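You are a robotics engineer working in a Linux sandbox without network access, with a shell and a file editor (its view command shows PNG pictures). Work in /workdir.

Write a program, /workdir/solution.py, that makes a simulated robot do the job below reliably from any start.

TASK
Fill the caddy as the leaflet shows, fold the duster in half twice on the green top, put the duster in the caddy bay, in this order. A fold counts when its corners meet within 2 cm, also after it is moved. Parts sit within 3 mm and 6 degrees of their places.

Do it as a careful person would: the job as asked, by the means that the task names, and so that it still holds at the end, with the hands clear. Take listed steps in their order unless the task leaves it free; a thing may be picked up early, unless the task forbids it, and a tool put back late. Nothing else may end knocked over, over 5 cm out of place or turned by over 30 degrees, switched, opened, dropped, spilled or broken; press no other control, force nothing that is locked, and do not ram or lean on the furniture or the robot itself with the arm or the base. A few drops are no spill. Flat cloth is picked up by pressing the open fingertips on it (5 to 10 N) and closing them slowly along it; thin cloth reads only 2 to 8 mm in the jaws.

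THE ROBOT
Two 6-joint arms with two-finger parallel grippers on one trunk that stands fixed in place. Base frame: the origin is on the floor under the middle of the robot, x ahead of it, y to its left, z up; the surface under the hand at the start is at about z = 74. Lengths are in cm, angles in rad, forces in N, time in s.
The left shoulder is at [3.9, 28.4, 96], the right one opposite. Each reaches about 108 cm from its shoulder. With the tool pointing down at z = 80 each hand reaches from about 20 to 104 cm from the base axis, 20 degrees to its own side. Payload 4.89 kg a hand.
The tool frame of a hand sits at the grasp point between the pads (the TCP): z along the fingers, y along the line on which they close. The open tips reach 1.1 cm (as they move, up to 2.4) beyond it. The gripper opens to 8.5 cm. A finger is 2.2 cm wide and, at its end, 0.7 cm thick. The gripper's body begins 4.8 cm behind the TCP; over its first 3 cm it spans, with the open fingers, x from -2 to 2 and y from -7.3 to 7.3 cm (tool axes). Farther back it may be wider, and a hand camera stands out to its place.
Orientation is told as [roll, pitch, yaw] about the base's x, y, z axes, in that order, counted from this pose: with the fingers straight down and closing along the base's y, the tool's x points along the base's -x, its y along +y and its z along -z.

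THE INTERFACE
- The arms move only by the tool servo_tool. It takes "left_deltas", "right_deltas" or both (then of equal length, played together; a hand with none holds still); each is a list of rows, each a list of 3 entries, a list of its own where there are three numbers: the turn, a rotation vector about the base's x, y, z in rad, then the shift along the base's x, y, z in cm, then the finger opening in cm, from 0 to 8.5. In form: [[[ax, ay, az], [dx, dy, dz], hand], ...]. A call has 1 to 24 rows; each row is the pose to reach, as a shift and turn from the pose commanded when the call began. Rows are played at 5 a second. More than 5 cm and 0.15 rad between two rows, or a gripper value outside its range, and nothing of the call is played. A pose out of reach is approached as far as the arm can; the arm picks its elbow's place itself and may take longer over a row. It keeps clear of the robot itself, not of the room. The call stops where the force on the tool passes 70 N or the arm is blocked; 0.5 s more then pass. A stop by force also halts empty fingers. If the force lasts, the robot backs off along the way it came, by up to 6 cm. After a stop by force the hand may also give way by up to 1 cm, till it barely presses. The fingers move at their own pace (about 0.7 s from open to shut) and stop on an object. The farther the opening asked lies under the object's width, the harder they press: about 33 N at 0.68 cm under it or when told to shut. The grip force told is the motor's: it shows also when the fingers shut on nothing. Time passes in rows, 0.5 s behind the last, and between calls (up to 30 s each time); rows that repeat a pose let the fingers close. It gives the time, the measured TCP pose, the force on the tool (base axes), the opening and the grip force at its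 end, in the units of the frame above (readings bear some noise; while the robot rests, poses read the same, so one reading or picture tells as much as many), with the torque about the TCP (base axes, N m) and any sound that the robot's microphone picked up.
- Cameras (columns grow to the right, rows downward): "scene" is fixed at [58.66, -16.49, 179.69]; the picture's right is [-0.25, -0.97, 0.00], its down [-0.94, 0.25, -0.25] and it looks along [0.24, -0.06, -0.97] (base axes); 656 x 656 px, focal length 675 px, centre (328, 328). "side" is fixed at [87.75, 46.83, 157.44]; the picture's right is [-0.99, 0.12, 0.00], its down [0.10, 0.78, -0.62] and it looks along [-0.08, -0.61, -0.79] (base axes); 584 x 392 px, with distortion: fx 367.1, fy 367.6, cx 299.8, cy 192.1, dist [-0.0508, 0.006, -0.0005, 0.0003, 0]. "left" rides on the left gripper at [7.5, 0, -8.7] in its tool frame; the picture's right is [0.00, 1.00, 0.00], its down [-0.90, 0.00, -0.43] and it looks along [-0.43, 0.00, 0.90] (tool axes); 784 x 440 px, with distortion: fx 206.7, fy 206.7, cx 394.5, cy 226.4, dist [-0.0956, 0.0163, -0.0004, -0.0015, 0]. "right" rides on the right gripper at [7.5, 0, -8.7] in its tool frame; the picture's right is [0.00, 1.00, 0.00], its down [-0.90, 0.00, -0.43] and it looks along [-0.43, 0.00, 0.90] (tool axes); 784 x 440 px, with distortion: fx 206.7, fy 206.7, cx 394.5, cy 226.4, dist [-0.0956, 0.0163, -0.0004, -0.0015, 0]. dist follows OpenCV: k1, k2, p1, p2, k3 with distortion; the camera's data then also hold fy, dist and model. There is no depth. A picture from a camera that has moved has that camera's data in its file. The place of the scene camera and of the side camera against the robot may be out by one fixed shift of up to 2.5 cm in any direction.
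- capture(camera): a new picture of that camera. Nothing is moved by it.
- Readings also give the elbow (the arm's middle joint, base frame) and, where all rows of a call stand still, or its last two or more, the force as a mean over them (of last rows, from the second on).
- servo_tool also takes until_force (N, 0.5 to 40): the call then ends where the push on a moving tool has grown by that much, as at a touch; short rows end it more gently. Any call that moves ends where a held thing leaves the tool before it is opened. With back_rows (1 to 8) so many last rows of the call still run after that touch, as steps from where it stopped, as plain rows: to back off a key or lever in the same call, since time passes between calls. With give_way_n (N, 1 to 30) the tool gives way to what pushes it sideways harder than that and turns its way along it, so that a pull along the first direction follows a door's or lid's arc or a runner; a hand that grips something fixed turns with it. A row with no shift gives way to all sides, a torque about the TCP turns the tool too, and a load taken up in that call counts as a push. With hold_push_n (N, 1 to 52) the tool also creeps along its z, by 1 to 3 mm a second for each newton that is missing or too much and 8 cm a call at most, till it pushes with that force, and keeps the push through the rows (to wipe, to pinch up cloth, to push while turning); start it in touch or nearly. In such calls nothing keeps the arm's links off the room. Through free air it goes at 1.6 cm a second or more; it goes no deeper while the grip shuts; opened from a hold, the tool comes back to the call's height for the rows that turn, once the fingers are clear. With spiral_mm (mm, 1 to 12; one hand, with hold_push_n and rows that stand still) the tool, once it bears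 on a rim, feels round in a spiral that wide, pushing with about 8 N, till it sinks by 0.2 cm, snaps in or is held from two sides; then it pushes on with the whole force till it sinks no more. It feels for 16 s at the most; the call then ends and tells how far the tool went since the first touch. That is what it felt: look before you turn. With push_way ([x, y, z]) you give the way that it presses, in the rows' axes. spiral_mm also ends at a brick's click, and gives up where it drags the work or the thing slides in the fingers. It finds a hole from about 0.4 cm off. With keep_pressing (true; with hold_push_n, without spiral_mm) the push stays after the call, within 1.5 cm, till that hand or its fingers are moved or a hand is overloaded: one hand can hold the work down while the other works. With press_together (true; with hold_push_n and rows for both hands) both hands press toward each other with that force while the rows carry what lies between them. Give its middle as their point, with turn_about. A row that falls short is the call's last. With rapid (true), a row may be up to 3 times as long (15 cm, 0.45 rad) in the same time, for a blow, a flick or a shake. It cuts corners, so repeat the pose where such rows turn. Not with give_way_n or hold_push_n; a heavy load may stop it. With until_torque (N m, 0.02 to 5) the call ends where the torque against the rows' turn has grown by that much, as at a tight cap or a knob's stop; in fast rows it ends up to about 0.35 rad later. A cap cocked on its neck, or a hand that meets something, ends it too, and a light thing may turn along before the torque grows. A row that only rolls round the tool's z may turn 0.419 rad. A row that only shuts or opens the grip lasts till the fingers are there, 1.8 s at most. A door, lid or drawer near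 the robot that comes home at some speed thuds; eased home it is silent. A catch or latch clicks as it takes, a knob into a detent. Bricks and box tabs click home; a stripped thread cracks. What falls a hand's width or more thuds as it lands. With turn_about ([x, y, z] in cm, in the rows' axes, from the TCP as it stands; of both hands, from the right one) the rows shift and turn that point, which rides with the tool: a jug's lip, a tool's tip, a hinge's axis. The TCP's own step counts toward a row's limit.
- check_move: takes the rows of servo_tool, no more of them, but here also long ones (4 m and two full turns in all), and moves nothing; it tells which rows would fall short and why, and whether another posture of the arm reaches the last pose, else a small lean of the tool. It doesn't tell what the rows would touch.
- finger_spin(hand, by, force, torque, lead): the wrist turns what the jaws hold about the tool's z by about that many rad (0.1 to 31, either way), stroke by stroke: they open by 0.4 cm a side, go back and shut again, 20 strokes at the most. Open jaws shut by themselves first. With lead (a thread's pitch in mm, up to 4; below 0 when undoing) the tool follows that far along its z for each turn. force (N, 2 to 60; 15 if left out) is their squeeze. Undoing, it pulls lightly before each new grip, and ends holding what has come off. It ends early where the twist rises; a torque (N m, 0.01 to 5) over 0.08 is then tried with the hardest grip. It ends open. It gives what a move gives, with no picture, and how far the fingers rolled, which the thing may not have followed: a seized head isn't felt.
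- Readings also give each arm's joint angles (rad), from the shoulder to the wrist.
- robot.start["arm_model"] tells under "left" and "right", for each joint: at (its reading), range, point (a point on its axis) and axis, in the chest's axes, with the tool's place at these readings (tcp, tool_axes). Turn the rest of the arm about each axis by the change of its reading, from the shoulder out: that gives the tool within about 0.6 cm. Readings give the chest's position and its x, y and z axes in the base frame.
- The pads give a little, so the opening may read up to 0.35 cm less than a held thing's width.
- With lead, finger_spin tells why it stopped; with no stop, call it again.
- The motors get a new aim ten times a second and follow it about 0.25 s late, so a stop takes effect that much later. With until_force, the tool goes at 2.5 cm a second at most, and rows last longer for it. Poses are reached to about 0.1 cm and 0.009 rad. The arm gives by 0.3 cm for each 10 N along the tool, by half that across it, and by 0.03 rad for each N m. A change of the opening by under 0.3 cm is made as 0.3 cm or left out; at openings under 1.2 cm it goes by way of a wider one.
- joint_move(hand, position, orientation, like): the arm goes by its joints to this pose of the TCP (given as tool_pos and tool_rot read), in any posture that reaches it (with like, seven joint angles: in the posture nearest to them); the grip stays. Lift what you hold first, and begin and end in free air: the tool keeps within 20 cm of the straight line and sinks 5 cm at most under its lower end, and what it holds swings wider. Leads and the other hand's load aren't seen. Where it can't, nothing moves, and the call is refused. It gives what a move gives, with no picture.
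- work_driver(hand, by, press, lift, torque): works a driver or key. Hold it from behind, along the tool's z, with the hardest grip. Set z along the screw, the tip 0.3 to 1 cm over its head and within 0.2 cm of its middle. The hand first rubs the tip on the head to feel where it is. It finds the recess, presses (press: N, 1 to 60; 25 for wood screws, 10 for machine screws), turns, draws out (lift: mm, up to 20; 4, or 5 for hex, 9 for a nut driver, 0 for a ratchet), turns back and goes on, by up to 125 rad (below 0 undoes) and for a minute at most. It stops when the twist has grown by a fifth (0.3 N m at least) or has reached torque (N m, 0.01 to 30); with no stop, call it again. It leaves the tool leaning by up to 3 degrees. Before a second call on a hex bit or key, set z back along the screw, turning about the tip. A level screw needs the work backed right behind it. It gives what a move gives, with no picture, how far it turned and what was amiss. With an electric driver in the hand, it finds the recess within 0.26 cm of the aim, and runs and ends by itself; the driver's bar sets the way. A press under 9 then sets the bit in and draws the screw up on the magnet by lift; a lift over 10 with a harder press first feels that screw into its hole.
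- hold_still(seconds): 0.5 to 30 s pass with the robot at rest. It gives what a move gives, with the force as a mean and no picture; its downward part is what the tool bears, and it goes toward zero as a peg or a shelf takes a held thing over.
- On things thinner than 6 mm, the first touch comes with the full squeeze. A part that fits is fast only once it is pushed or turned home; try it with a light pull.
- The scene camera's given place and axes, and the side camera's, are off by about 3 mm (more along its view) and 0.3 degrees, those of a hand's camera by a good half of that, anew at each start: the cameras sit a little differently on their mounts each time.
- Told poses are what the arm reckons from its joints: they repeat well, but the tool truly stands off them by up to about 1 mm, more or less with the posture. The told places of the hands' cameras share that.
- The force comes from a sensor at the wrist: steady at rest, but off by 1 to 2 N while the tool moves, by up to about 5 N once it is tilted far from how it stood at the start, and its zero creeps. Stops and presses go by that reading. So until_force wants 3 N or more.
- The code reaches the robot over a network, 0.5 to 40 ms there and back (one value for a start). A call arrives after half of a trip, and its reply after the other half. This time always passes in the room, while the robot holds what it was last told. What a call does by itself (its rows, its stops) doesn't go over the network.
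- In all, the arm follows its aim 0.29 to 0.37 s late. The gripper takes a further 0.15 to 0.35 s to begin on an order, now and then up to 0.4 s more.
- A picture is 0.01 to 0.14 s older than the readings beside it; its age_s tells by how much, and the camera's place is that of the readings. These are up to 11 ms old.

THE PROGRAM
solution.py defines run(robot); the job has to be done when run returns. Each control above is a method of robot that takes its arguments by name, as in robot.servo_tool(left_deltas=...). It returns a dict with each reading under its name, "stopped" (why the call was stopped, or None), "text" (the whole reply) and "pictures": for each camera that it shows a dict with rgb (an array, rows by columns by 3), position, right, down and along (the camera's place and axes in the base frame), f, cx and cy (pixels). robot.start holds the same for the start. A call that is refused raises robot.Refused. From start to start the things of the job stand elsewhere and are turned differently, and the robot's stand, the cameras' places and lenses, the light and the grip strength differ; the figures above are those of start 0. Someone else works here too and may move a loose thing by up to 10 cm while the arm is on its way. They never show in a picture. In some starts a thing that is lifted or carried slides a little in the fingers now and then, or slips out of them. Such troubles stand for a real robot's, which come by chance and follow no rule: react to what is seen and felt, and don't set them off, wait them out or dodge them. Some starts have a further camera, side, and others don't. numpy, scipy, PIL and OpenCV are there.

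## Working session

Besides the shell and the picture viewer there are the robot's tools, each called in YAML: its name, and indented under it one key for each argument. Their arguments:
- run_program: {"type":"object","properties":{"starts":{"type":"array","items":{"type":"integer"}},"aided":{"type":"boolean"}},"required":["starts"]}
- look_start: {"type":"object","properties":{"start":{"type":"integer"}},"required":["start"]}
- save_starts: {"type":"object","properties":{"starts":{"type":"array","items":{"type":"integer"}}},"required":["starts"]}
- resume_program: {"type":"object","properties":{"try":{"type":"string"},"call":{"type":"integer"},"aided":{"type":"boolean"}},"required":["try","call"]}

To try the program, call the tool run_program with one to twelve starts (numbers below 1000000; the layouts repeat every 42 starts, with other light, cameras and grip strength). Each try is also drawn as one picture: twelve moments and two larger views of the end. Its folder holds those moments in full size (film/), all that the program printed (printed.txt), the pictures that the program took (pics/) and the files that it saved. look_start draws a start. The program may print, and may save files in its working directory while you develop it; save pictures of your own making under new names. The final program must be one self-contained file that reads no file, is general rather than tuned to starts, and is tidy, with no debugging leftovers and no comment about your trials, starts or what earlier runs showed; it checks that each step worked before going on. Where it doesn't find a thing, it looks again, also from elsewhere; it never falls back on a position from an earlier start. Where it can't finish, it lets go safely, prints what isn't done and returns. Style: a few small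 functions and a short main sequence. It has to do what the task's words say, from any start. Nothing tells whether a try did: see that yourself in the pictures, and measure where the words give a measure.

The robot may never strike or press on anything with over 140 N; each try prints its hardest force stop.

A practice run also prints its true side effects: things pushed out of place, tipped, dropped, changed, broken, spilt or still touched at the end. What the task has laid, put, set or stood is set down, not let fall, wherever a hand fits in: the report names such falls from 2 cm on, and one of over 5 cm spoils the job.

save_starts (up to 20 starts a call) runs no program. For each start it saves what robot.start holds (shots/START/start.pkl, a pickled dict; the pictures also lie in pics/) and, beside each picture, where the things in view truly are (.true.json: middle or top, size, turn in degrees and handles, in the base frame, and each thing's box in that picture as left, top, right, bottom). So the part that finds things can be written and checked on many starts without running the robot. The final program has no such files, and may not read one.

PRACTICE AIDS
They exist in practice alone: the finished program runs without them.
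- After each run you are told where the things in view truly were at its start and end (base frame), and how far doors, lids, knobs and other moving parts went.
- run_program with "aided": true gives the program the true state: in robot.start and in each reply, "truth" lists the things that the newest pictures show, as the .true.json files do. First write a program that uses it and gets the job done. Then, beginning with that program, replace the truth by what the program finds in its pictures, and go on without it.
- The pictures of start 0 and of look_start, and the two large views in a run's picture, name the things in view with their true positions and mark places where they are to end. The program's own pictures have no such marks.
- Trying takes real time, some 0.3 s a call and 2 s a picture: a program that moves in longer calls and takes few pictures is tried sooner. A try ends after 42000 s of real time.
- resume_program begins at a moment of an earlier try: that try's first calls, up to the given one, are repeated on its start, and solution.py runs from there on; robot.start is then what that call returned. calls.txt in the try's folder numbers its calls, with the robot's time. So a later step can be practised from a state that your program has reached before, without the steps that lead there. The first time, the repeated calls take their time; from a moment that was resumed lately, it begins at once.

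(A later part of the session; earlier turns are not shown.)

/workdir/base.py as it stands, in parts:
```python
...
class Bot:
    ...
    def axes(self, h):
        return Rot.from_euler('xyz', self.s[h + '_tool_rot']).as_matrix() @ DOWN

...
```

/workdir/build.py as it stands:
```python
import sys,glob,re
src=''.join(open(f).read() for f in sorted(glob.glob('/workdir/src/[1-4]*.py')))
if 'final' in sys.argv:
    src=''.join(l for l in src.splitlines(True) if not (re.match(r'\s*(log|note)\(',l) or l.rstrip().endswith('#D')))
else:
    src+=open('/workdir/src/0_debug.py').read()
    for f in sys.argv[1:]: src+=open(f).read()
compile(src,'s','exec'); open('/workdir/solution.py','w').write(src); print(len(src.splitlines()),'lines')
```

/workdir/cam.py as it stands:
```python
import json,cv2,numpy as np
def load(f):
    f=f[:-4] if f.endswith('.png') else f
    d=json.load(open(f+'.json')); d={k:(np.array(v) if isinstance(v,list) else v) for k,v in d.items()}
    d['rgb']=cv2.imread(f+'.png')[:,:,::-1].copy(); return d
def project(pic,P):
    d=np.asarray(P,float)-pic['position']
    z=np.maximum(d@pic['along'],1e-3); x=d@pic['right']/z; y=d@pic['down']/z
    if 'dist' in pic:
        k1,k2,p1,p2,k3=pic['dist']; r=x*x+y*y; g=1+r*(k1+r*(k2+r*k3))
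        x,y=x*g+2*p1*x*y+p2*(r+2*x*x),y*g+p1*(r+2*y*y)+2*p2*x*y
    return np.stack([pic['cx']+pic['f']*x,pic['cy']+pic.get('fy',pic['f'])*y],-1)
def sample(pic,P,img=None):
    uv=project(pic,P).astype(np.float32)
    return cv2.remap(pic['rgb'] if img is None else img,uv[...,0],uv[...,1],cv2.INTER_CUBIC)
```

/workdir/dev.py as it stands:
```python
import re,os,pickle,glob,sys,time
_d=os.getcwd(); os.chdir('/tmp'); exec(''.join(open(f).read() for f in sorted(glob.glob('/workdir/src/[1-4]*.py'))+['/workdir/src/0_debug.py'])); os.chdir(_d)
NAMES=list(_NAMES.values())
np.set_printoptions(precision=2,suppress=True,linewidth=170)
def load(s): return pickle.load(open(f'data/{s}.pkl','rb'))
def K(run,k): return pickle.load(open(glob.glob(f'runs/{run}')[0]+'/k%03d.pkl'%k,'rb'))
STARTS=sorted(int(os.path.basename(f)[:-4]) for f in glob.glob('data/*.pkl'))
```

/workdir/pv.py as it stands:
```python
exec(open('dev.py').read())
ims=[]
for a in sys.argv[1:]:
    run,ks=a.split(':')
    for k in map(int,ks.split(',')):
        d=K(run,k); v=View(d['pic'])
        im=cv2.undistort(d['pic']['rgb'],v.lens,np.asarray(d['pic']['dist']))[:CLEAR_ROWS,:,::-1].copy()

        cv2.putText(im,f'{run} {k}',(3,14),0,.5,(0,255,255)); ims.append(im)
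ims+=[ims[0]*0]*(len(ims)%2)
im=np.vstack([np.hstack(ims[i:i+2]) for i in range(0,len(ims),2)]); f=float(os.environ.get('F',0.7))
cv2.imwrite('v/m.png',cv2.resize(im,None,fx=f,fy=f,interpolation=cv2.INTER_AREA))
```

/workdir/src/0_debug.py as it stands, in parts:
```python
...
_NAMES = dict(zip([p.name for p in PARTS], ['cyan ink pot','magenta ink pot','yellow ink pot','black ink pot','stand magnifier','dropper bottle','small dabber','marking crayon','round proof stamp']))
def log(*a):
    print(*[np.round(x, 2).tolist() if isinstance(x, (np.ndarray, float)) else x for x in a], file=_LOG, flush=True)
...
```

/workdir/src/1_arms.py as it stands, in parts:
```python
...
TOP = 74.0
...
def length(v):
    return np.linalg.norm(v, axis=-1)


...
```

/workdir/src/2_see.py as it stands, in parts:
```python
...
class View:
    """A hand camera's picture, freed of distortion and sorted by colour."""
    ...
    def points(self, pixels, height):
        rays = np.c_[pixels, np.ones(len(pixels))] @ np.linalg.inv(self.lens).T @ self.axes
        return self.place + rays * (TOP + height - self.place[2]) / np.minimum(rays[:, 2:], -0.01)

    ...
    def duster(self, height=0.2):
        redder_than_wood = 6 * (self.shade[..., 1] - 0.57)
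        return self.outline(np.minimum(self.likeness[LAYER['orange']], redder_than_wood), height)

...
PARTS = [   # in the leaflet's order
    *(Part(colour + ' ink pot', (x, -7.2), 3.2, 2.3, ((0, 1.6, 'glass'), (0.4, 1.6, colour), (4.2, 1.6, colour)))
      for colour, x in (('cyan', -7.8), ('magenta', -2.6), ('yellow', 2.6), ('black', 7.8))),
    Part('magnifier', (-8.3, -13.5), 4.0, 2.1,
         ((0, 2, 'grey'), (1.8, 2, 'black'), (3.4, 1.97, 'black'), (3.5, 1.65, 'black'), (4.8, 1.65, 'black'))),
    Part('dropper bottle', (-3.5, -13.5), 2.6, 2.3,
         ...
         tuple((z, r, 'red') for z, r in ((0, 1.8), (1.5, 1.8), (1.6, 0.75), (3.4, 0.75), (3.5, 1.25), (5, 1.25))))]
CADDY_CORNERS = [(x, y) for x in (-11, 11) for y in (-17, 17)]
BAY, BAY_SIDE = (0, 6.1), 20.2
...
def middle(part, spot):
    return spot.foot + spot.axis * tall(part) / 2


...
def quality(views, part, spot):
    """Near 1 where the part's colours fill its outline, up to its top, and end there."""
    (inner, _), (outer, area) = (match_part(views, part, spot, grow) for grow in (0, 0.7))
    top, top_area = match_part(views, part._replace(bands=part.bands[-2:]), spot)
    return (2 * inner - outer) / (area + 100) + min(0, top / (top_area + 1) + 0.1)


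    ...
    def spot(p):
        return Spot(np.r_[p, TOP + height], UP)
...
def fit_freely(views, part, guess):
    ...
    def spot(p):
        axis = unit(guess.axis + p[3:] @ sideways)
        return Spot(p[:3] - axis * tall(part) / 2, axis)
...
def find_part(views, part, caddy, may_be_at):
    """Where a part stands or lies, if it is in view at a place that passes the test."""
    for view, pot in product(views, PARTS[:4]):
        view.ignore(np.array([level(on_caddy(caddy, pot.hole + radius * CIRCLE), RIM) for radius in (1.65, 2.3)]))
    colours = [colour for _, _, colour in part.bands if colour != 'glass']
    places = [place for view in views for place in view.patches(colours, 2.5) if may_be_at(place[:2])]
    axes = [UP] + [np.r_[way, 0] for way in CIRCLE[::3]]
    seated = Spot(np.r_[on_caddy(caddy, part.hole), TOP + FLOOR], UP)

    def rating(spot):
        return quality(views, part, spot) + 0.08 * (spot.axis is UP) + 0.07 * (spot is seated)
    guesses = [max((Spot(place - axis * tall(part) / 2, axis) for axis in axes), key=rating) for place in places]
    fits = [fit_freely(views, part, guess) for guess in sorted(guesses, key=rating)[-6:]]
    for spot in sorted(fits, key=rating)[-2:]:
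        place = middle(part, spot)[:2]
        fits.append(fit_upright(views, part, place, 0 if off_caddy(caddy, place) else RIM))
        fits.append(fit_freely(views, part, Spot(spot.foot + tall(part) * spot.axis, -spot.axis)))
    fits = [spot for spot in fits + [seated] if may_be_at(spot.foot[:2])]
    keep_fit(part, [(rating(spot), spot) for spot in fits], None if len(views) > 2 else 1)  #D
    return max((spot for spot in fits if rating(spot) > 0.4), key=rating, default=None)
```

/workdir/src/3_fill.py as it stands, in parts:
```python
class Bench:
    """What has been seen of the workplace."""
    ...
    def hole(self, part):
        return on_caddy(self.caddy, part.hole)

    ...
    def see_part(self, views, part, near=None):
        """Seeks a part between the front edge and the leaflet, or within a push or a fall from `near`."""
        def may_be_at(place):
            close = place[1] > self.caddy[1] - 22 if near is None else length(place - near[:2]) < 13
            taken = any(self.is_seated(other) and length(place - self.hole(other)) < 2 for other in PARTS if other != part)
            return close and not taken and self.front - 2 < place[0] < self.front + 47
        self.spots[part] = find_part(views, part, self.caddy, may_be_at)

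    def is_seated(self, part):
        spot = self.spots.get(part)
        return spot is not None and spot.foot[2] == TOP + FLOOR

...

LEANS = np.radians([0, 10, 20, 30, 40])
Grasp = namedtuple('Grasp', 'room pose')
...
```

View /workdir/v/m.png

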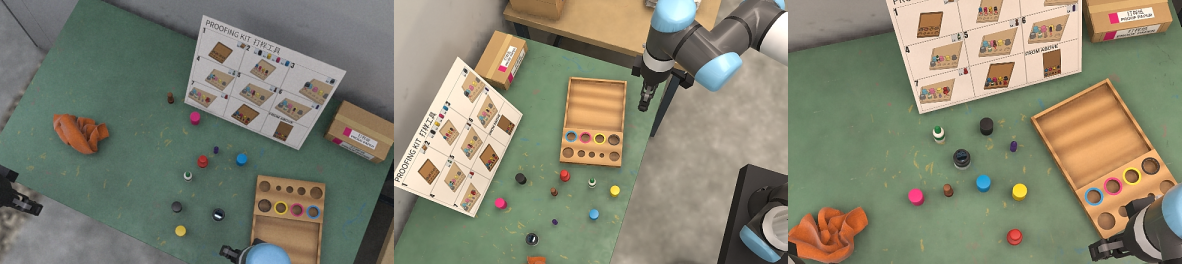

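```bash
cd /workdir && python - <<'E'
def sub(f,a,b):
    s=open(f).read(); assert s.count(a)==1,(f,a,s.count(a)); open(f,'w').write(s.replace(a,b))
sub('src/3_fill.py','''        """Seeks a part between the front edge and the leaflet, or within a push or a fall from `near`."""''','''        """Seeks a part on the top within the arms' reach, or within a push or a fall from `near`."""''')
sub('src/3_fill.py',"self.front - 2 < place[0] < self.front + 47","self.front - 2 < place[0] < 110")
sub('src/3_fill.py',"LEANS = np.radians([0, 10, 20, 30, 40])","LEANS = np.radians([0, 10, 20, 30, 40, 50])")
E
cat > t10.py <<'E'
exec(open('dev.py').read())
for d in sys.argv[1:]:
    run=os.path.basename(d); L=open(d+'/log.txt').read(); m=re.search(r'bearings (\S+) (\S+) (\[.*?\])',L)
    ks=[K(run,k) for k in range(1,5)]; views=[View(k['pic']) for k in ks]; T={t['name']:t for k in ks for t in k['truth']}
    b=Bench(); b.front=float(m[2]); b.caddy=np.array(eval(m[3])); out=[]
    for p in PARTS:
        b.see_part(views,p); s=b.spots[p]; t=np.array(T[_NAMES[p.name]]['centre'])
        false=[r for r,x in _T['rated'] if length(middle(p,x)-t)>4]
        out.append('%s %s/%.2f'%(p.name[:3],None if s is None else '%.1f'%length(middle(p,s)-t),max(false,default=0)))
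    print(run,*out)
E
python t10.py runs/034* runs/035*
```

```text
034_start0 cya 0.2/-0.67 mag 0.3/-0.45 yel 0.1/-0.44 bla 0.2/0.58 mag 0.1/0.66 dro 0.2/-0.07 dab 1.7/0.09 cra 0.2/-0.46 sta 0.2/-0.68
034_start18 cya 0.1/-0.64 mag 0.1/-0.64 yel 0.1/-0.50 bla 0.1/0.56 mag 0.2/0.42 dro 0.1/-0.13 dab 0.7/0.40 cra 0.3/-0.43 sta 0.2/-0.73
034_start3 cya 0.2/-0.65 mag 0.2/0.57 yel 0.2/-0.47 bla 0.3/0.58 mag 0.1/0.56 dro 0.2/-0.24 dab 1.7/0.14 cra 0.3/-0.46 sta 0.2/-0.42
034_start6 cya 0.1/-0.46 mag 0.3/0.59 yel 0.2/-0.39 bla 0.1/0.45 mag 0.1/0.60 dro 0.4/-0.04 dab 0.5/0.25 cra 0.2/-0.43 sta 3.3/-0.78
035_start17 cya 0.3/-0.33 mag 0.3/-0.31 yel 0.4/-0.08 bla 0.3/0.45 mag 0.4/0.56 dro 0.3/-0.15 dab 0.6/0.47 cra 0.5/-0.44 sta 0.4/-0.69
```

```bash
cd /workdir && cat > t11.py <<'E'
exec(open('dev.py').read())
for d in sys.argv[1:]:
    run=os.path.basename(d); L=open(d+'/log.txt').read(); m=re.search(r'bearings (\S+) (\S+) (\[.*?\])',L)
    ks=[K(run,k) for k in range(1,5)]; views=[View(k['pic']) for k in ks]; T={t['name']:t for k in ks for t in k['truth']}
    b=Bench(); b.front=float(m[2]); b.caddy=np.array(eval(m[3])); out=[]
    for p in [PARTS[k] for k in (1,3,4,6)]:
        b.see_part(views,p); t=np.array(T[_NAMES[p.name]]['centre'])
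        false=[(r,x) for r,x in _T['rated'] if length(middle(p,x)-t)>4 and r>0.4]
        if false:
            r,x=max(false,key=lambda f:f[0]); c=middle(p,x); near=min(T.values(),key=lambda t:length(np.array(t.get('centre',t.get('top')))-c))
            out.append('%s true %.2f false %.2f %s %s|'%(p.name[:4],max(r for r,_ in _T['rated']),r,(c-[b.front,b.caddy[1],74]).round(),near['name'][:7]))
    print(run,*out)
E
python t11.py runs/034* runs/035*
```

```text
034_start0 blac true 0.86 false 0.58 [32. 21.  3.] stand m| magn true 0.86 false 0.66 [26. 19.  2.] black i|
034_start18 blac true 0.64 false 0.56 [25. 32.  3.] stand m| magn true 0.80 false 0.42 [10. 12.  1.] black i| dabb true 0.57 false 0.40 [20. 65.  3.] duster|
034_start3 mage true 0.83 false 0.57 [56. -5.  3.] yellow | blac true 0.71 false 0.58 [37. 36.  3.] stand m| magn true 0.82 false 0.56 [ 19. -17.  27.] caddy|
034_start6 mage true 0.79 false 0.59 [56.  0.  4.] dropper| blac true 0.82 false 0.45 [20. 35.  2.] stand m| magn true 0.68 false 0.60 [ 6. 30.  2.] black i|
035_start17 blac true 0.81 false 0.45 [18. 21.  2.] stand m| magn true 0.71 false 0.56 [14. 35.  2.] black i| dabb true 0.65 false 0.47 [25. 75.  3.] duster|
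```

```bash
cd /workdir && python - <<'E'
def sub(f,a,b):
    s=open(f).read(); assert s.count(a)==1,(f,a,s.count(a)); open(f,'w').write(s.replace(a,b))
sub('src/3_fill.py','''            close = place[1] > self.caddy[1] - 22 if near is None else length(place - near[:2]) < 13
''','''            close = place[0] < self.front + 52 and place[1] > self.caddy[1] - 22 if near is None else length(place - near[:2]) < 13
''')
sub('src/3_fill.py',"self.front - 2 < place[0] < 110","place[0] > self.front - 2")
sub('src/2_see.py',"if may_be_at(spot.foot[:2])]","if may_be_at(spot.foot[:2]) and abs(spot.foot[2] - TOP - 3) < 6]")
E
cat > t12.py <<'E'
exec(open('dev.py').read())
B,M=PARTS[3],PARTS[4]
for d in sys.argv[1:]:
    run=os.path.basename(d); L=open(d+'/log.txt').read(); m=re.search(r'bearings (\S+) (\S+) (\[.*?\])',L); caddy=np.array(eval(m[3])); out=[]
    for real,other in ((B,M),(M,B)):
        k=int(re.search(r'fit!? (\d+) '+real.name+' near',L)[1])
        for kk in ([1,2,3,4],[k-1,k]):
            ks=[K(run,j) for j in kk]; views=[View(j['pic']) for j in ks]; T={t['name']:t for j in ks for t in j['truth']}; t=np.array(T[_NAMES[real.name]]['centre'])
            r=[]
            for p in (real,other):
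                find_part(views,p,caddy,lambda q:length(q-t[:2])<4); r.append(max(x for x,_ in _T['rated']))
            out.append('%s %.2f/%.2f'%(real.name[:3],*r))
    print(run,*out)
E
python t12.py runs/034* runs/035*
```

```text
034_start0 bla 0.86/0.69 bla 0.91/0.71 mag 0.86/0.63 mag 0.76/0.48
034_start18 bla 0.64/0.58 bla 0.90/0.69 mag 0.80/0.58 mag 0.72/0.53
034_start3 bla 0.71/0.52 bla 0.91/0.68 mag 0.82/0.65 mag 0.79/0.52
034_start6 bla 0.82/0.60 bla 0.91/0.69 mag 0.68/0.45 mag 0.72/0.48
035_start17 bla 0.81/0.64 bla 0.91/0.69 mag 0.71/0.45 mag 0.74/0.46
```

```bash
cd /workdir && python - <<'E'
def sub(f,a,b):
    s=open(f).read(); assert s.count(a)==1,(f,a,s.count(a)); open(f,'w').write(s.replace(a,b))
sub('src/3_fill.py','''            close = place[0] < self.front + 52 and place[1] > self.caddy[1] - 22 if near is None else length(place - near[:2]) < 13
            taken = any(self.is_seated(other) and length(place - self.hole(other)) < 2 for other in PARTS if other != part)
            return close and not taken and place[0] > self.front - 2
''','''            if any(self.is_seated(other) and length(place - self.hole(other)) < 2 for other in PARTS if other != part):
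                return False
            if near is not None:
                return length(place - near[:2]) < 13
            return -2 < place[0] - self.front < 52 and place[1] > self.caddy[1] - 22 and length(place - self.duster) > 8
''')
sub('src/2_see.py','''CADDY_CORNERS = ''','''LOOK_ALIKE = {PARTS[3]: PARTS[4], PARTS[4]: PARTS[3]}
CADDY_CORNERS = ''')
sub('src/2_see.py','''    return max((spot for spot in fits if rating(spot) > 0.4), key=rating, default=None)''','''    twin = LOOK_ALIKE.get(part)
    for spot in sorted(fits, key=rating, reverse=True):
        if rating(spot) > 0.4 and (twin is None or rating(spot) > quality(views, twin, fit_freely(views, twin, spot))):
            return spot
    return None''')
E
cat > t12.py <<'E'
exec(open('dev.py').read())
B,M=PARTS[3],PARTS[4]
for d in sys.argv[1:]:
    run=os.path.basename(d); L=open(d+'/log.txt').read(); m=re.search(r'bearings (\S+) (\S+) (\[.*?\])',L); caddy=np.array(eval(m[3])); out=[]
    for real,other in ((B,M),(M,B)):
        kn=[int(x) for x in re.findall(r'fit!? (\d+) '+real.name+' near',L)]
        for kk in [[1,2,3,4]]+[[k-1,k] for k in kn[:2]]:
            ks=[K(run,j) for j in kk]; views=[View(j['pic']) for j in ks]; T={t['name']:t for j in ks for t in j['truth']}; t=np.array(T[_NAMES[real.name]]['centre'])
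            out.append(real.name[:3]+':'+''.join('YN'[find_part(views,p,caddy,lambda q:length(q-t[:2])<4) is None] for p in (real,other)))
    print(run,*out)
E
python t12.py runs/034* runs/035*; python build.py
```

```text
034_start0 bla:YN bla:YN bla:YN mag:YY mag:YN mag:YY
034_start18 bla:YY bla:YN bla:YY mag:YY mag:YN mag:YY
034_start3 bla:YN bla:YN bla:YY mag:YY mag:YN mag:YY
034_start6 bla:YN bla:YN bla:YY mag:YN mag:YN mag:YY
035_start17 bla:YY bla:YN bla:YY mag:YN mag:YN mag:YY
1064 lines
```

run_program:
  starts: [17,7,9,14]
  aided: true

```text
start 17: the program ran to its end; ended at 602 s after 362 calls; force stops 0; side effects: none; picture: runs/036_start17/film.png
truly, at the start (base frame, cm): caddy middle [78.4, -48.5, 75.1], turned 107.0 degrees; cyan ink pot middle [93.6, -26.0, 76.1], turned 17.0 degrees; magenta ink pot middle [100.2, -6.2, 76.1], turned -96.0 degrees; yellow ink pot middle [64.2, -17.9, 76.1], turned -12.0 degrees; black ink pot middle [70.6, -13.5, 76.1], turned -15.0 degrees; stand magnifier middle [73.9, -26.6, 76.4], turned 133.0 degrees; dropper bottle middle [81.2, -12.5, 77.5], turned 2.0 degrees; small dabber middle [103.3, 4.5, 76.6], turned 168.0 degrees; round proof stamp middle [88.0, -14.6, 76.5], turned -127.0 degrees; marking crayon middle [93.3, -17.0, 76.3], turned 168.0 degrees; duster middle [79.3, 26.6, 76.4], its own corners [[82.2, 25.2, 74.1], [86.0, 20.3, 76.9], [78.4, 32.5, 77.8], [82.2, 38.7, 74.1]], 22% lying open; green top top [92.0, -10.0, 74.0], turned -90.0 degrees; caddy bay top [72.6, -50.3, 74.8], turned 107.0 degrees
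truly, at the end (base frame, cm): caddy middle [78.4, -48.5, 75.1], turned 107.0 degrees; cyan ink pot middle [87.6, -53.7, 76.9], turned -3.0 degrees; magenta ink pot middle [86.1, -48.7, 76.9], turned -146.0 degrees; yellow ink pot middle [84.5, -43.9, 76.9], turned -54.0 degrees; black ink pot middle [82.9, -39.0, 76.9], turned -61.0 degrees; stand magnifier middle [93.8, -52.3, 77.2], turned 116.0 degrees; dropper bottle middle [92.3, -47.7, 78.3], turned -62.0 degrees; small dabber middle [91.2, -44.1, 77.4], turned 70.0 degrees; round proof stamp middle [88.0, -14.6, 76.5], turned -127.0 degrees; marking crayon middle [88.3, -32.1, 74.8], turned 108.0 degrees; duster middle [79.3, 26.6, 76.4], its own corners [[82.2, 25.2, 74.1], [86.0, 20.3, 76.9], [78.4, 32.5, 77.8], [82.2, 38.7, 74.1]], 22% lying open; green top top [92.0, -10.0, 74.0], turned -90.0 degrees; caddy bay top [72.6, -50.3, 74.8], turned 107.0 degrees
Not done: the crayon is not in its hole

start 7: the program ran to its end; ended at 558 s after 327 calls; force stops 0; side effects: none; picture: runs/036_start7/film.png
truly, at the start (base frame, cm): caddy middle [75.3, -33.7, 75.1], turned -104.0 degrees; cyan ink pot middle [89.6, 5.1, 76.1], turned -179.0 degrees; magenta ink pot middle [82.6, 9.5, 76.1], turned 2.0 degrees; yellow ink pot middle [74.5, 4.5, 76.1], turned 168.0 degrees; black ink pot middle [78.1, -9.2, 76.1], turned 97.0 degrees; stand magnifier middle [70.4, -11.5, 76.4], turned -108.0 degrees; dropper bottle middle [60.3, -8.3, 77.5], turned -127.0 degrees; small dabber middle [88.0, -9.2, 76.6], turned 138.0 degrees; round proof stamp middle [86.9, 21.7, 76.5], turned 101.0 degrees; marking crayon middle [87.7, -13.9, 76.3], turned 97.0 degrees; duster middle [74.1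, 34.1, 76.3], its own corners [[76.1, 33.6, 74.1], [81.5, 32.3, 75.0], [63.6, 32.2, 74.1], [71.1, 46.6, 74.1]], 23% lying open; green top top [87.0, 0.0, 74.0], turned -90.0 degrees; caddy bay top [81.2, -35.2, 74.8], turned -104.0 degrees; leaflet middle [106.9, -13.8, 87.3], turned -88.0 degrees
truly, at the end (base frame, cm): caddy middle [75.3, -33.7, 75.1], turned -104.0 degrees; cyan ink pot middle [58.1, 8.3, 76.1], turned 128.0 degrees; magenta ink pot middle [82.6, 9.5, 76.1], turned 2.0 degrees; yellow ink pot middle [74.5, 4.5, 76.1], turned 168.0 degrees; black ink pot middle [78.1, -9.2, 76.1], turned 97.0 degrees; stand magnifier middle [70.4, -11.5, 76.4], turned -108.0 degrees; dropper bottle middle [60.3, -8.3, 77.5], turned -127.0 degrees; small dabber middle [88.0, -9.2, 76.6], turned 138.0 degrees; round proof stamp middle [86.9, 21.7, 76.5], turned 101.0 degrees; marking crayon middle [87.7, -13.9, 76.3], turned 97.0 degrees; duster middle [74.1, 34.1, 76.3], its own corners [[76.1, 33.6, 74.1], [81.5, 32.3, 75.0], [63.6, 32.2, 74.1], [71.1, 46.6, 74.1]], 23% lying open; green top top [87.0, 0.0, 74.0], turned -90.0 degrees; caddy bay top [81.2, -35.2, 74.8], turned -104.0 degrees
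Not done: the cyan ink pot is not in its hole

start 9: the program ran to its end; ended at 624 s after 332 calls; force stops 0; side effects: none; picture: runs/036_start9/film.png
truly, at the start (base frame, cm): caddy middle [81.2, -39.1, 75.1], turned -171.0 degrees; cyan ink pot middle [101.9, -8.6, 76.1], turned 118.0 degrees; magenta ink pot middle [82.4, -9.5, 76.1], turned 2.0 degrees; yellow ink pot middle [64.0, -1.4, 76.1], turned 179.0 degrees; black ink pot middle [80.3, 10.3, 76.1], turned -120.0 degrees; stand magnifier middle [70.0, -10.4, 76.4], turned 23.0 degrees; dropper bottle middle [79.1, 2.4, 77.5], turned -103.0 degrees; small dabber middle [91.4, -1.2, 76.6], turned 110.0 degrees; round proof stamp middle [88.5, -14.0, 76.5], turned -24.0 degrees; marking crayon middle [83.3, -1.4, 76.3], turned 63.0 degrees; duster middle [86.6, 32.4, 76.4], its own corners [[89.0, 32.7, 74.4], [94.9, 28.4, 74.6], [78.5, 32.2, 74.1], [86.8, 43.0, 74.1]], 24% lying open; green top top [97.0, 0.0, 74.0], turned -90.0 degrees; caddy bay top [82.1, -45.2, 74.8], turned -171.0 degrees
truly, at the end (base frame, cm): caddy middle [81.1, -39.2, 75.1], turned -172.0 degrees; cyan ink pot middle [87.7, -30.9, 76.9], turned 104.0 degrees; magenta ink pot middle [82.6, -31.6, 76.9], turned -14.0 degrees; yellow ink pot middle [77.5, -32.4, 76.9], turned 152.0 degrees; black ink pot middle [72.4, -33.2, 76.9], turned -152.0 degrees; stand magnifier middle [87.3, -24.7, 77.2], turned 10.0 degrees; dropper bottle middle [82.6, -25.4, 78.3], turned -123.0 degrees; small dabber middle [78.7, -25.9, 77.4], turned 94.0 degrees; round proof stamp middle [70.9, -27.1, 77.3], turned -32.0 degrees; marking crayon middle [75.3, -26.5, 77.1], turned 47.0 degrees; duster middle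 [94.8, 5.1, 74.4], its own corners [[76.7, -0.7, 74.3], [101.3, -14.1, 76.7], [95.0, 13.6, 74.2], [91.4, 24.7, 74.6]], 75% lying open; green top top [97.0, 0.0, 74.0], turned -90.0 degrees; caddy bay top [82.0, -45.2, 74.8], turned -172.0 degrees
Not done: the duster was not found

start 14: the program ran to its end; ended at 832 s after 452 calls; force stops 0; side effects: none; picture: runs/036_start14/film.png
truly, at the start (base frame, cm): caddy middle [73.9, -58.4, 75.1], turned 172.0 degrees; cyan ink pot middle [79.6, -6.1, 76.1], turned -69.0 degrees; magenta ink pot middle [86.7, -10.9, 76.1], turned -175.0 degrees; yellow ink pot middle [81.1, -22.3, 76.1], turned 20.0 degrees; black ink pot middle [65.3, -26.4, 76.1], turned -126.0 degrees; stand magnifier middle [91.5, -25.1, 76.4], turned -91.0 degrees; dropper bottle middle [99.0, -31.0, 77.5], turned -132.0 degrees; small dabber middle [68.5, -20.2, 76.6], turned -60.0 degrees; round proof stamp middle [96.3, -6.1, 76.5], turned 162.0 degrees; marking crayon middle [86.9, -27.6, 76.3], turned 157.0 degrees; duster middle [71.3, 14.4, 75.8], its own corners [[75.1, 13.5, 74.1], [79.3, 8.6, 77.2], [69.4, 20.7, 75.5], [68.2, 22.4, 74.1]], 26% lying open; green top top [92.0, -20.0, 74.0], turned -90.0 degrees; caddy bay top [73.0, -64.5, 74.8], turned 172.0 degrees
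truly, at the end (base frame, cm): caddy middle [74.1, -58.9, 75.1], turned 173.0 degrees; cyan ink pot middle [82.7, -52.7, 76.9], turned -102.0 degrees; magenta ink pot middle [77.6, -52.1, 76.9], turned 155.0 degrees; yellow ink pot middle [72.4, -51.4, 76.9], turned -6.0 degrees; black ink pot middle [67.3, -50.8, 76.9], turned -151.0 degrees; stand magnifier middle [84.0, -46.6, 77.2], turned -76.0 degrees; dropper bottle middle [79.2, -45.9, 78.3], turned -145.0 degrees; small dabber middle [75.4, -45.4, 77.4], turned -78.0 degrees; round proof stamp middle [67.5, -44.5, 77.3], turned 134.0 degrees; marking crayon middle [71.8, -45.0, 77.1], turned 144.0 degrees; duster middle [85.4, 2.3, 74.2], its own corners [[98.9, -12.6, 74.1], [99.4, 11.6, 77.2], [71.7, 8.7, 74.3], [69.8, -10.6, 74.3]], 86% lying open; green top top [92.0, -20.0, 74.0], turned -90.0 degrees; caddy bay top [73.3, -64.9, 74.8], turned 173.0 degrees
Not done: the duster was not found
```

```bash
cd /workdir && cat > lg.sh <<'E'
#!/bin/bash
# fill part of a log, without the plain fits
sed '/FILLED/q' runs/$1/log.txt | awk '/fit!/ || !/fit /' | grep -v ' far ' | cut -c1-${W:-165}
E
chmod +x lg.sh; ./lg.sh 036_start7 | head -8; ./lg.sh 036_start17 | head -24
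```

```text
bearings 51.11 51.1 [75.35, -33.63, 1.32] [-0.11, 0.1, -0.24, 0.07, 0.18, 0.1]
  fit! 14 cyan ink pot near 0.57 [80.5, -42.58, 76.2] True err [0.2, 0.32, 1.4] 0
   caddy? [87.75, -36.71, 1.35] 0.48 121478.0
  fit! 19 cyan ink pot near 0.55 [93.12, -46.37, 74.14] [-0.21, 0.14, 0.97] err [0.27, -0.19, 0.07] 0
   caddy? [88.37, -36.85, 1.34] 0.48 121338.0
  fit! 22 cyan ink pot near 0.57 [93.09, -46.11, 73.92] [-0.06, 0.02, 1.0] err [0.06, 0.03, -0.08] 0
   caddy? [92.23, -37.8, 1.34] 0.47 62934.0
   caddy? [91.54, -37.69, 1.33] 0.47 121436.0
bearings 56.02 56.07 [78.32, -48.37, 1.87] [-0.12, 0.1, 0.09, 0.1, 0.09, -0.06]
   grip 2.48
  fit! 38 magnifier near 0.83 [102.66, -57.01, 79.19] [0.44, 0.86, -0.26] err [9.92, -2.65, 1.36] 0
  fit! 47 dabber near 0.75 [103.11, 4.38, 74.0] True err [-0.19, -0.12, 0.0] 0
   left pick [103.73, 4.23, 77.31, -0.24, 0.68, -0.17] aside [63.63, -4.31, 77.31, -0.5, 0.61, -0.33]
   spiral [0.02, 0.05, -0.32]
   stopped in row 8 (right hand): the held thing left the tool; the comma
  fit! 56 crayon near 0.87 [90.43, -31.42, 74.79] [-0.95, -0.32, -0.0] err [-0.05, -0.07, -0.02] 90
  fit! 58 crayon near 0.88 [90.48, -31.48, 74.77] [-0.95, -0.3, 0.07] err [-0.0, -0.07, 0.13] 90
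   right pick [87.53, -32.41, 74.2, 0.31, 0.0, 0.0] aside [63.07, -4.0, 74.2, 1.53, 0.0, 0.0]
  fit! 60 crayon near 0.88 [90.49, -31.48, 74.44] [-0.94, -0.3, 0.17] err [0.03, -0.08, 0.04] 90
   right pick [87.58, -32.42, 74.2, 0.31, 0.0, 0.0] aside [63.07, -4.0, 74.2, 1.53, 0.0, 0.0]
  fit! 62 crayon near 0.88 [90.44, -31.54, 74.57] [-0.95, -0.28, 0.14] err [-0.04, -0.1, 0.1] 90
   right pick [87.5, -32.42, 74.2, 0.29, 0.0, 0.0] aside [63.07, -4.0, 74.2, 1.53, 0.0, 0.0]
  fit! 64 crayon near 0.88 [90.43, -31.52, 74.58] [-0.94, -0.29, 0.17] err [-0.03, -0.09, 0.18] 90
   right pick [87.52, -32.42, 74.2, 0.3, 0.0, 0.0] aside [63.07, -4.0, 74.2, 1.53, 0.0, 0.0]
  fit! 66 crayon near 0.88 [90.52, -31.5, 74.62] [-0.95, -0.29, 0.14] err [0.04, -0.07, 0.14] 90
   right pick [87.58, -32.41, 74.2, 0.3, 0.0, 0.0] aside [63.07, -4.0, 74.2, 1.53, 0.0, 0.0]
  fit! 68 crayon near 0.88 [90.46, -31.51, 74.58] [-0.94, -0.3, 0.14] err [-0.01, -0.1, 0.1] 90
   right pick [87.54, -32.44, 74.2, 0.31, 0.0, 0.0] aside [63.07, -4.0, 74.2, 1.53, 0.0, 0.0]
  fit! 70 crayon near 0.88 [90.44, -31.54, 74.57] [-0.95, -0.29, 0.15] err [-0.03, -0.1, 0.1] 90
   right pick [87.51, -32.43, 74.2, 0.29, 0.0, 0.0] aside [63.07, -4.0, 74.2, 1.53, 0.0, 0.0]
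  fit! 72 crayon near 0.88 [90.44, -31.51, 74.61] [-0.94, -0.3, 0.14] err [-0.03, -0.1, 0.13] 90
   right pick [87.52, -32.44, 74.2, 0.31, 0.0, 0.0] aside [63.07, -4.0, 74.2, 1.53, 0.0, 0.0]
```

```bash
cd /workdir && python pv.py 036_start7:5,6,7 && cp v/m.png v/a.png; python - <<'E'
import cv2,numpy as np
a=cv2.imread('/workdir/v/a.png'); print(a.shape)
E
grep -n "" runs/036_start17/calls.txt | sed -n '/^16[0-9]:/p' | cut -c1-200 | head -12
```

```text
(347, 1098, 3)
160:160 266.7 s servo_tool
161:161 270.0 s servo_tool
162:162 271.7 s servo_tool
163:163 273.0 s servo_tool
164:164 276.6 s servo_tool
165:165 280.4 s servo_tool
166:166 282.8 s servo_tool
167:167 282.8 s capture
168:168 284.8 s servo_tool
169:169 284.8 s capture
```

View /workdir/v/a.png

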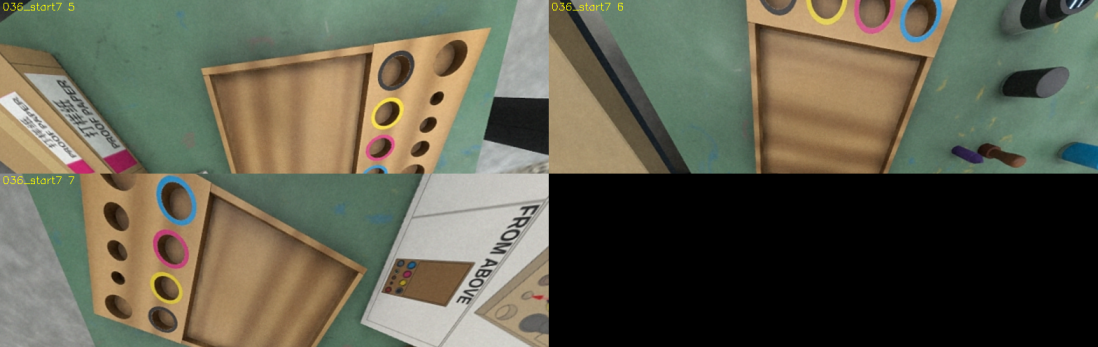

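```bash
cd /workdir && grep -n ' near \|grip' runs/036_start17/log.txt | sed -n 8,17p | cut -c1-140; for s in 9 14; do echo == $s; grep -A200 FILLED runs/036_start$s/log.txt | cut -c1-130 | sed 's/ t None.*\]\]//' | tr '\n' ';' | sed 's/;round/\nround/g; s/   //g'; echo; done; SEL='round' N=11 RES=0.45 python sv.py runs/036_start9 runs/036_start14
```

```text
18:  fit 25 yellow ink pot near 0.96 [64.19, -18.0, 74.0] True err [-0.01, -0.1, 0.0] 0
19:  fit 28 yellow ink pot near 0.73 [84.51, -43.83, 74.8] True err [0.11, 0.07, -0.0] 0
20:  fit 30 black ink pot near 0.92 [70.61, -13.51, 74.0] True err [0.01, -0.01, 0.0] 0
21:  fit 33 black ink pot near 0.64 [83.06, -38.91, 74.8] True err [0.16, 0.09, -0.0] 0
22:  fit 35 magnifier near 0.75 [73.86, -26.62, 74.0] True err [-0.04, -0.02, 0.0] 0
23:  fit! 38 magnifier near 0.83 [102.66, -57.01, 79.19] [0.44, 0.86, -0.26] err [9.92, -2.65, 1.36] 0
24:  fit 40 magnifier near 0.71 [93.7, -52.33, 74.8] True err [-0.1, -0.03, 0.0] 0
25:  fit 42 dropper bottle near 1.14 [81.16, -12.56, 74.0] True err [-0.04, -0.06, 0.0] 0
26:  fit 45 dropper bottle near 1.11 [92.29, -47.76, 74.8] True err [-0.01, -0.06, 0.0] 0
27:  fit! 47 dabber near 0.75 [103.11, 4.38, 74.0] True err [-0.19, -0.12, 0.0] 0
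== 9
FILLED 320.0
round 0 folds 0 k 55 0.24;pinch [87.79, 40.49, 74.44, 0.15, 0.0, -0.0] 0.85
round 1 folds 0 k 56 0.38;edge k 57 0.4;over 1.03 0.79;stopped in row 8 (right hand): the held thing left the tool; the comma;scoop failed [0.33, 1.4, -0.4, 6.7] [0.0, 1.9, -1.5, -2.3]
round 2 folds 0 k 58 0.4
round 3 folds 0 k 59 0.39;stopped in row 4 (left hand): the held thing left the tool; the comman;edge k 60 0.39;over 0.93 0.37;scoop failed [0.37, 1.1, 0.3, 5.5] [0.0, 1.9, -1.3, -2.6]
round 4 folds 0 k 61 0.4
round 5 folds 0 k 62 0.4;stopped in row 4 (left hand): the held thing left the tool; the comman;edge k 63 0.41;over 0.21 0.32;scooped 0.22 0.18;stretched 25.4 [0.22, 0.18];
== 14
FILLED 328.1
round 0 folds 0 k 55 0.26;stopped in row 3 (left hand): the held thing left the tool; the comman;slid
round 1 folds 0 k 57 0.28;slid [59.67, 1.02] 0.0 17.31 False;stopped in row 4 (left hand): the held thing left the tool; the comman;edge k 59 0.3;over 0.63 0.41;scoop failed [1.16, -1.9, -0.7, 2.4] [0.0, 2.8, -0.9, 2.9]
round 2 folds 0 k 60 0.31;stopped in row 4 (left hand): the held thing left the tool; the comman
round 3 folds 0 k 61 0.36;slid
round 4 folds 0 k 63 0.41;pinch [71.98, 11.11, 74.25, -0.26, 0.0, -0.01] 0.2
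round 5 folds 0 k 64 0.34;stopped in row 4 (left hand): the held thing left the tool; the comman;slid [60.81, 2.37] -0.08 28.88 False;stopped in row 3 (left hand): the held thing left the tool; the comman;edge k 66 0.36;over 1.07 1.33;scoop failed [0.0, -2.1, -0.7, 2.5] [0.29, 1.6, -0.1, 3.6]
round 6 folds 0 k 67 0.36;stopped in row 3 (left hand): the held thing left the tool; the comman
round 7 folds 0 k 68 0.35;edge k 69 0.38;over 0.39 0.9;scoop failed [0.0, -2.3, -0.1, 3.0] [0.33, 2.4, -0.2, 4.0]
round 8 folds 0 k 70 0.38
round 9 folds 0 k 71 0.38;stopped in row 3 (left hand): the held thing left the tool; the comman;edge k 72 0.4;over 0.34 0.47;scooped 0.44 0.29
round 10 folds 0 k 85 0.51;slid [60.48, 2.49] 0.01 26.04 False;edge k 87 0.52;over 0.42 0.72;scooped 0.29 0.2;stretched 25.38 [0.29, 0.2];
(204, 1221, 3)
```

View /workdir/v/m.png

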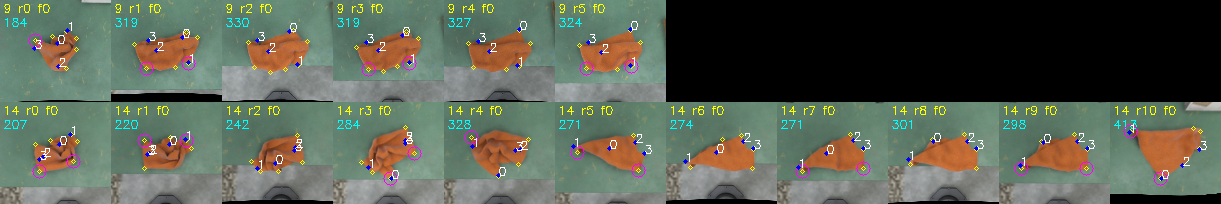

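```bash
cd /workdir && python pv.py 036_start9:64,66 036_start14:88,90; cat pv.py | head -20; python - <<'E'
import os; os.chdir('/workdir'); exec(open('dev.py').read())
for r,k in (('036_start9',64),('036_start9',66),('036_start14',88),('036_start14',90),('036_start14',73),('036_start14',75)):
    v=View(K(r,k)['pic']); o=v.duster(); print(r,k,v.place,v.axes[2],v.points(np.array([[394,5],[394,243]]),0)[:,0], o is not None and (o.min(0),o.max(0)))
E
```

```text
exec(open('dev.py').read())
ims=[]
for a in sys.argv[1:]:
    run,ks=a.split(':')
    for k in map(int,ks.split(',')):
        d=K(run,k); v=View(d['pic'])
        im=cv2.undistort(d['pic']['rgb'],v.lens,np.asarray(d['pic']['dist']))[:CLEAR_ROWS,:,::-1].copy()

        cv2.putText(im,f'{run} {k}',(3,14),0,.5,(0,255,255)); ims.append(im)
ims+=[ims[0]*0]*(len(ims)%2)
im=np.vstack([np.hstack(ims[i:i+2]) for i in range(0,len(ims),2)]); f=float(os.environ.get('F',0.7))
cv2.imwrite('v/m.png',cv2.resize(im,None,fx=f,fy=f,interpolation=cv2.INTER_AREA))
036_start9 64 [ 73.38   3.82 116.15] [ 0.53 -0.03 -0.84] [ 62.33 105.04] (array([ 76.75, -14.93]), array([105.89,  24.  ]))
036_start9 66 [ 82.49   5.68 112.67] [ 0.78 -0.09 -0.62] [ 85.15 139.27] (array([ 84.6 , -15.18]), array([105.6 ,  24.37]))
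036_start14 88 [ 69.53   2.05 117.06] [ 0.43 -0.01 -0.9 ] [52.39 94.24] (array([ 69.81, -12.12]), array([95.31, 13.35]))
036_start14 90 [ 77.64   1.92 114.17] [ 0.68 -0.08 -0.73] [ 74.91 122.06] (array([ 74.29, -12.37]), array([100.48,  13.54]))
036_start14 73 [ 69.49   1.96 117.09] [ 0.43 -0.   -0.9 ] [52.61 94.54] (array([ 76.29, -13.17]), array([95.68, 16.3 ]))
036_start14 75 [ 82.26   2.95 112.18] [ 0.8  -0.11 -0.59] [ 86.26 143.15] (array([ 85.68, -13.22]), array([98.87, 18.4 ]))
```

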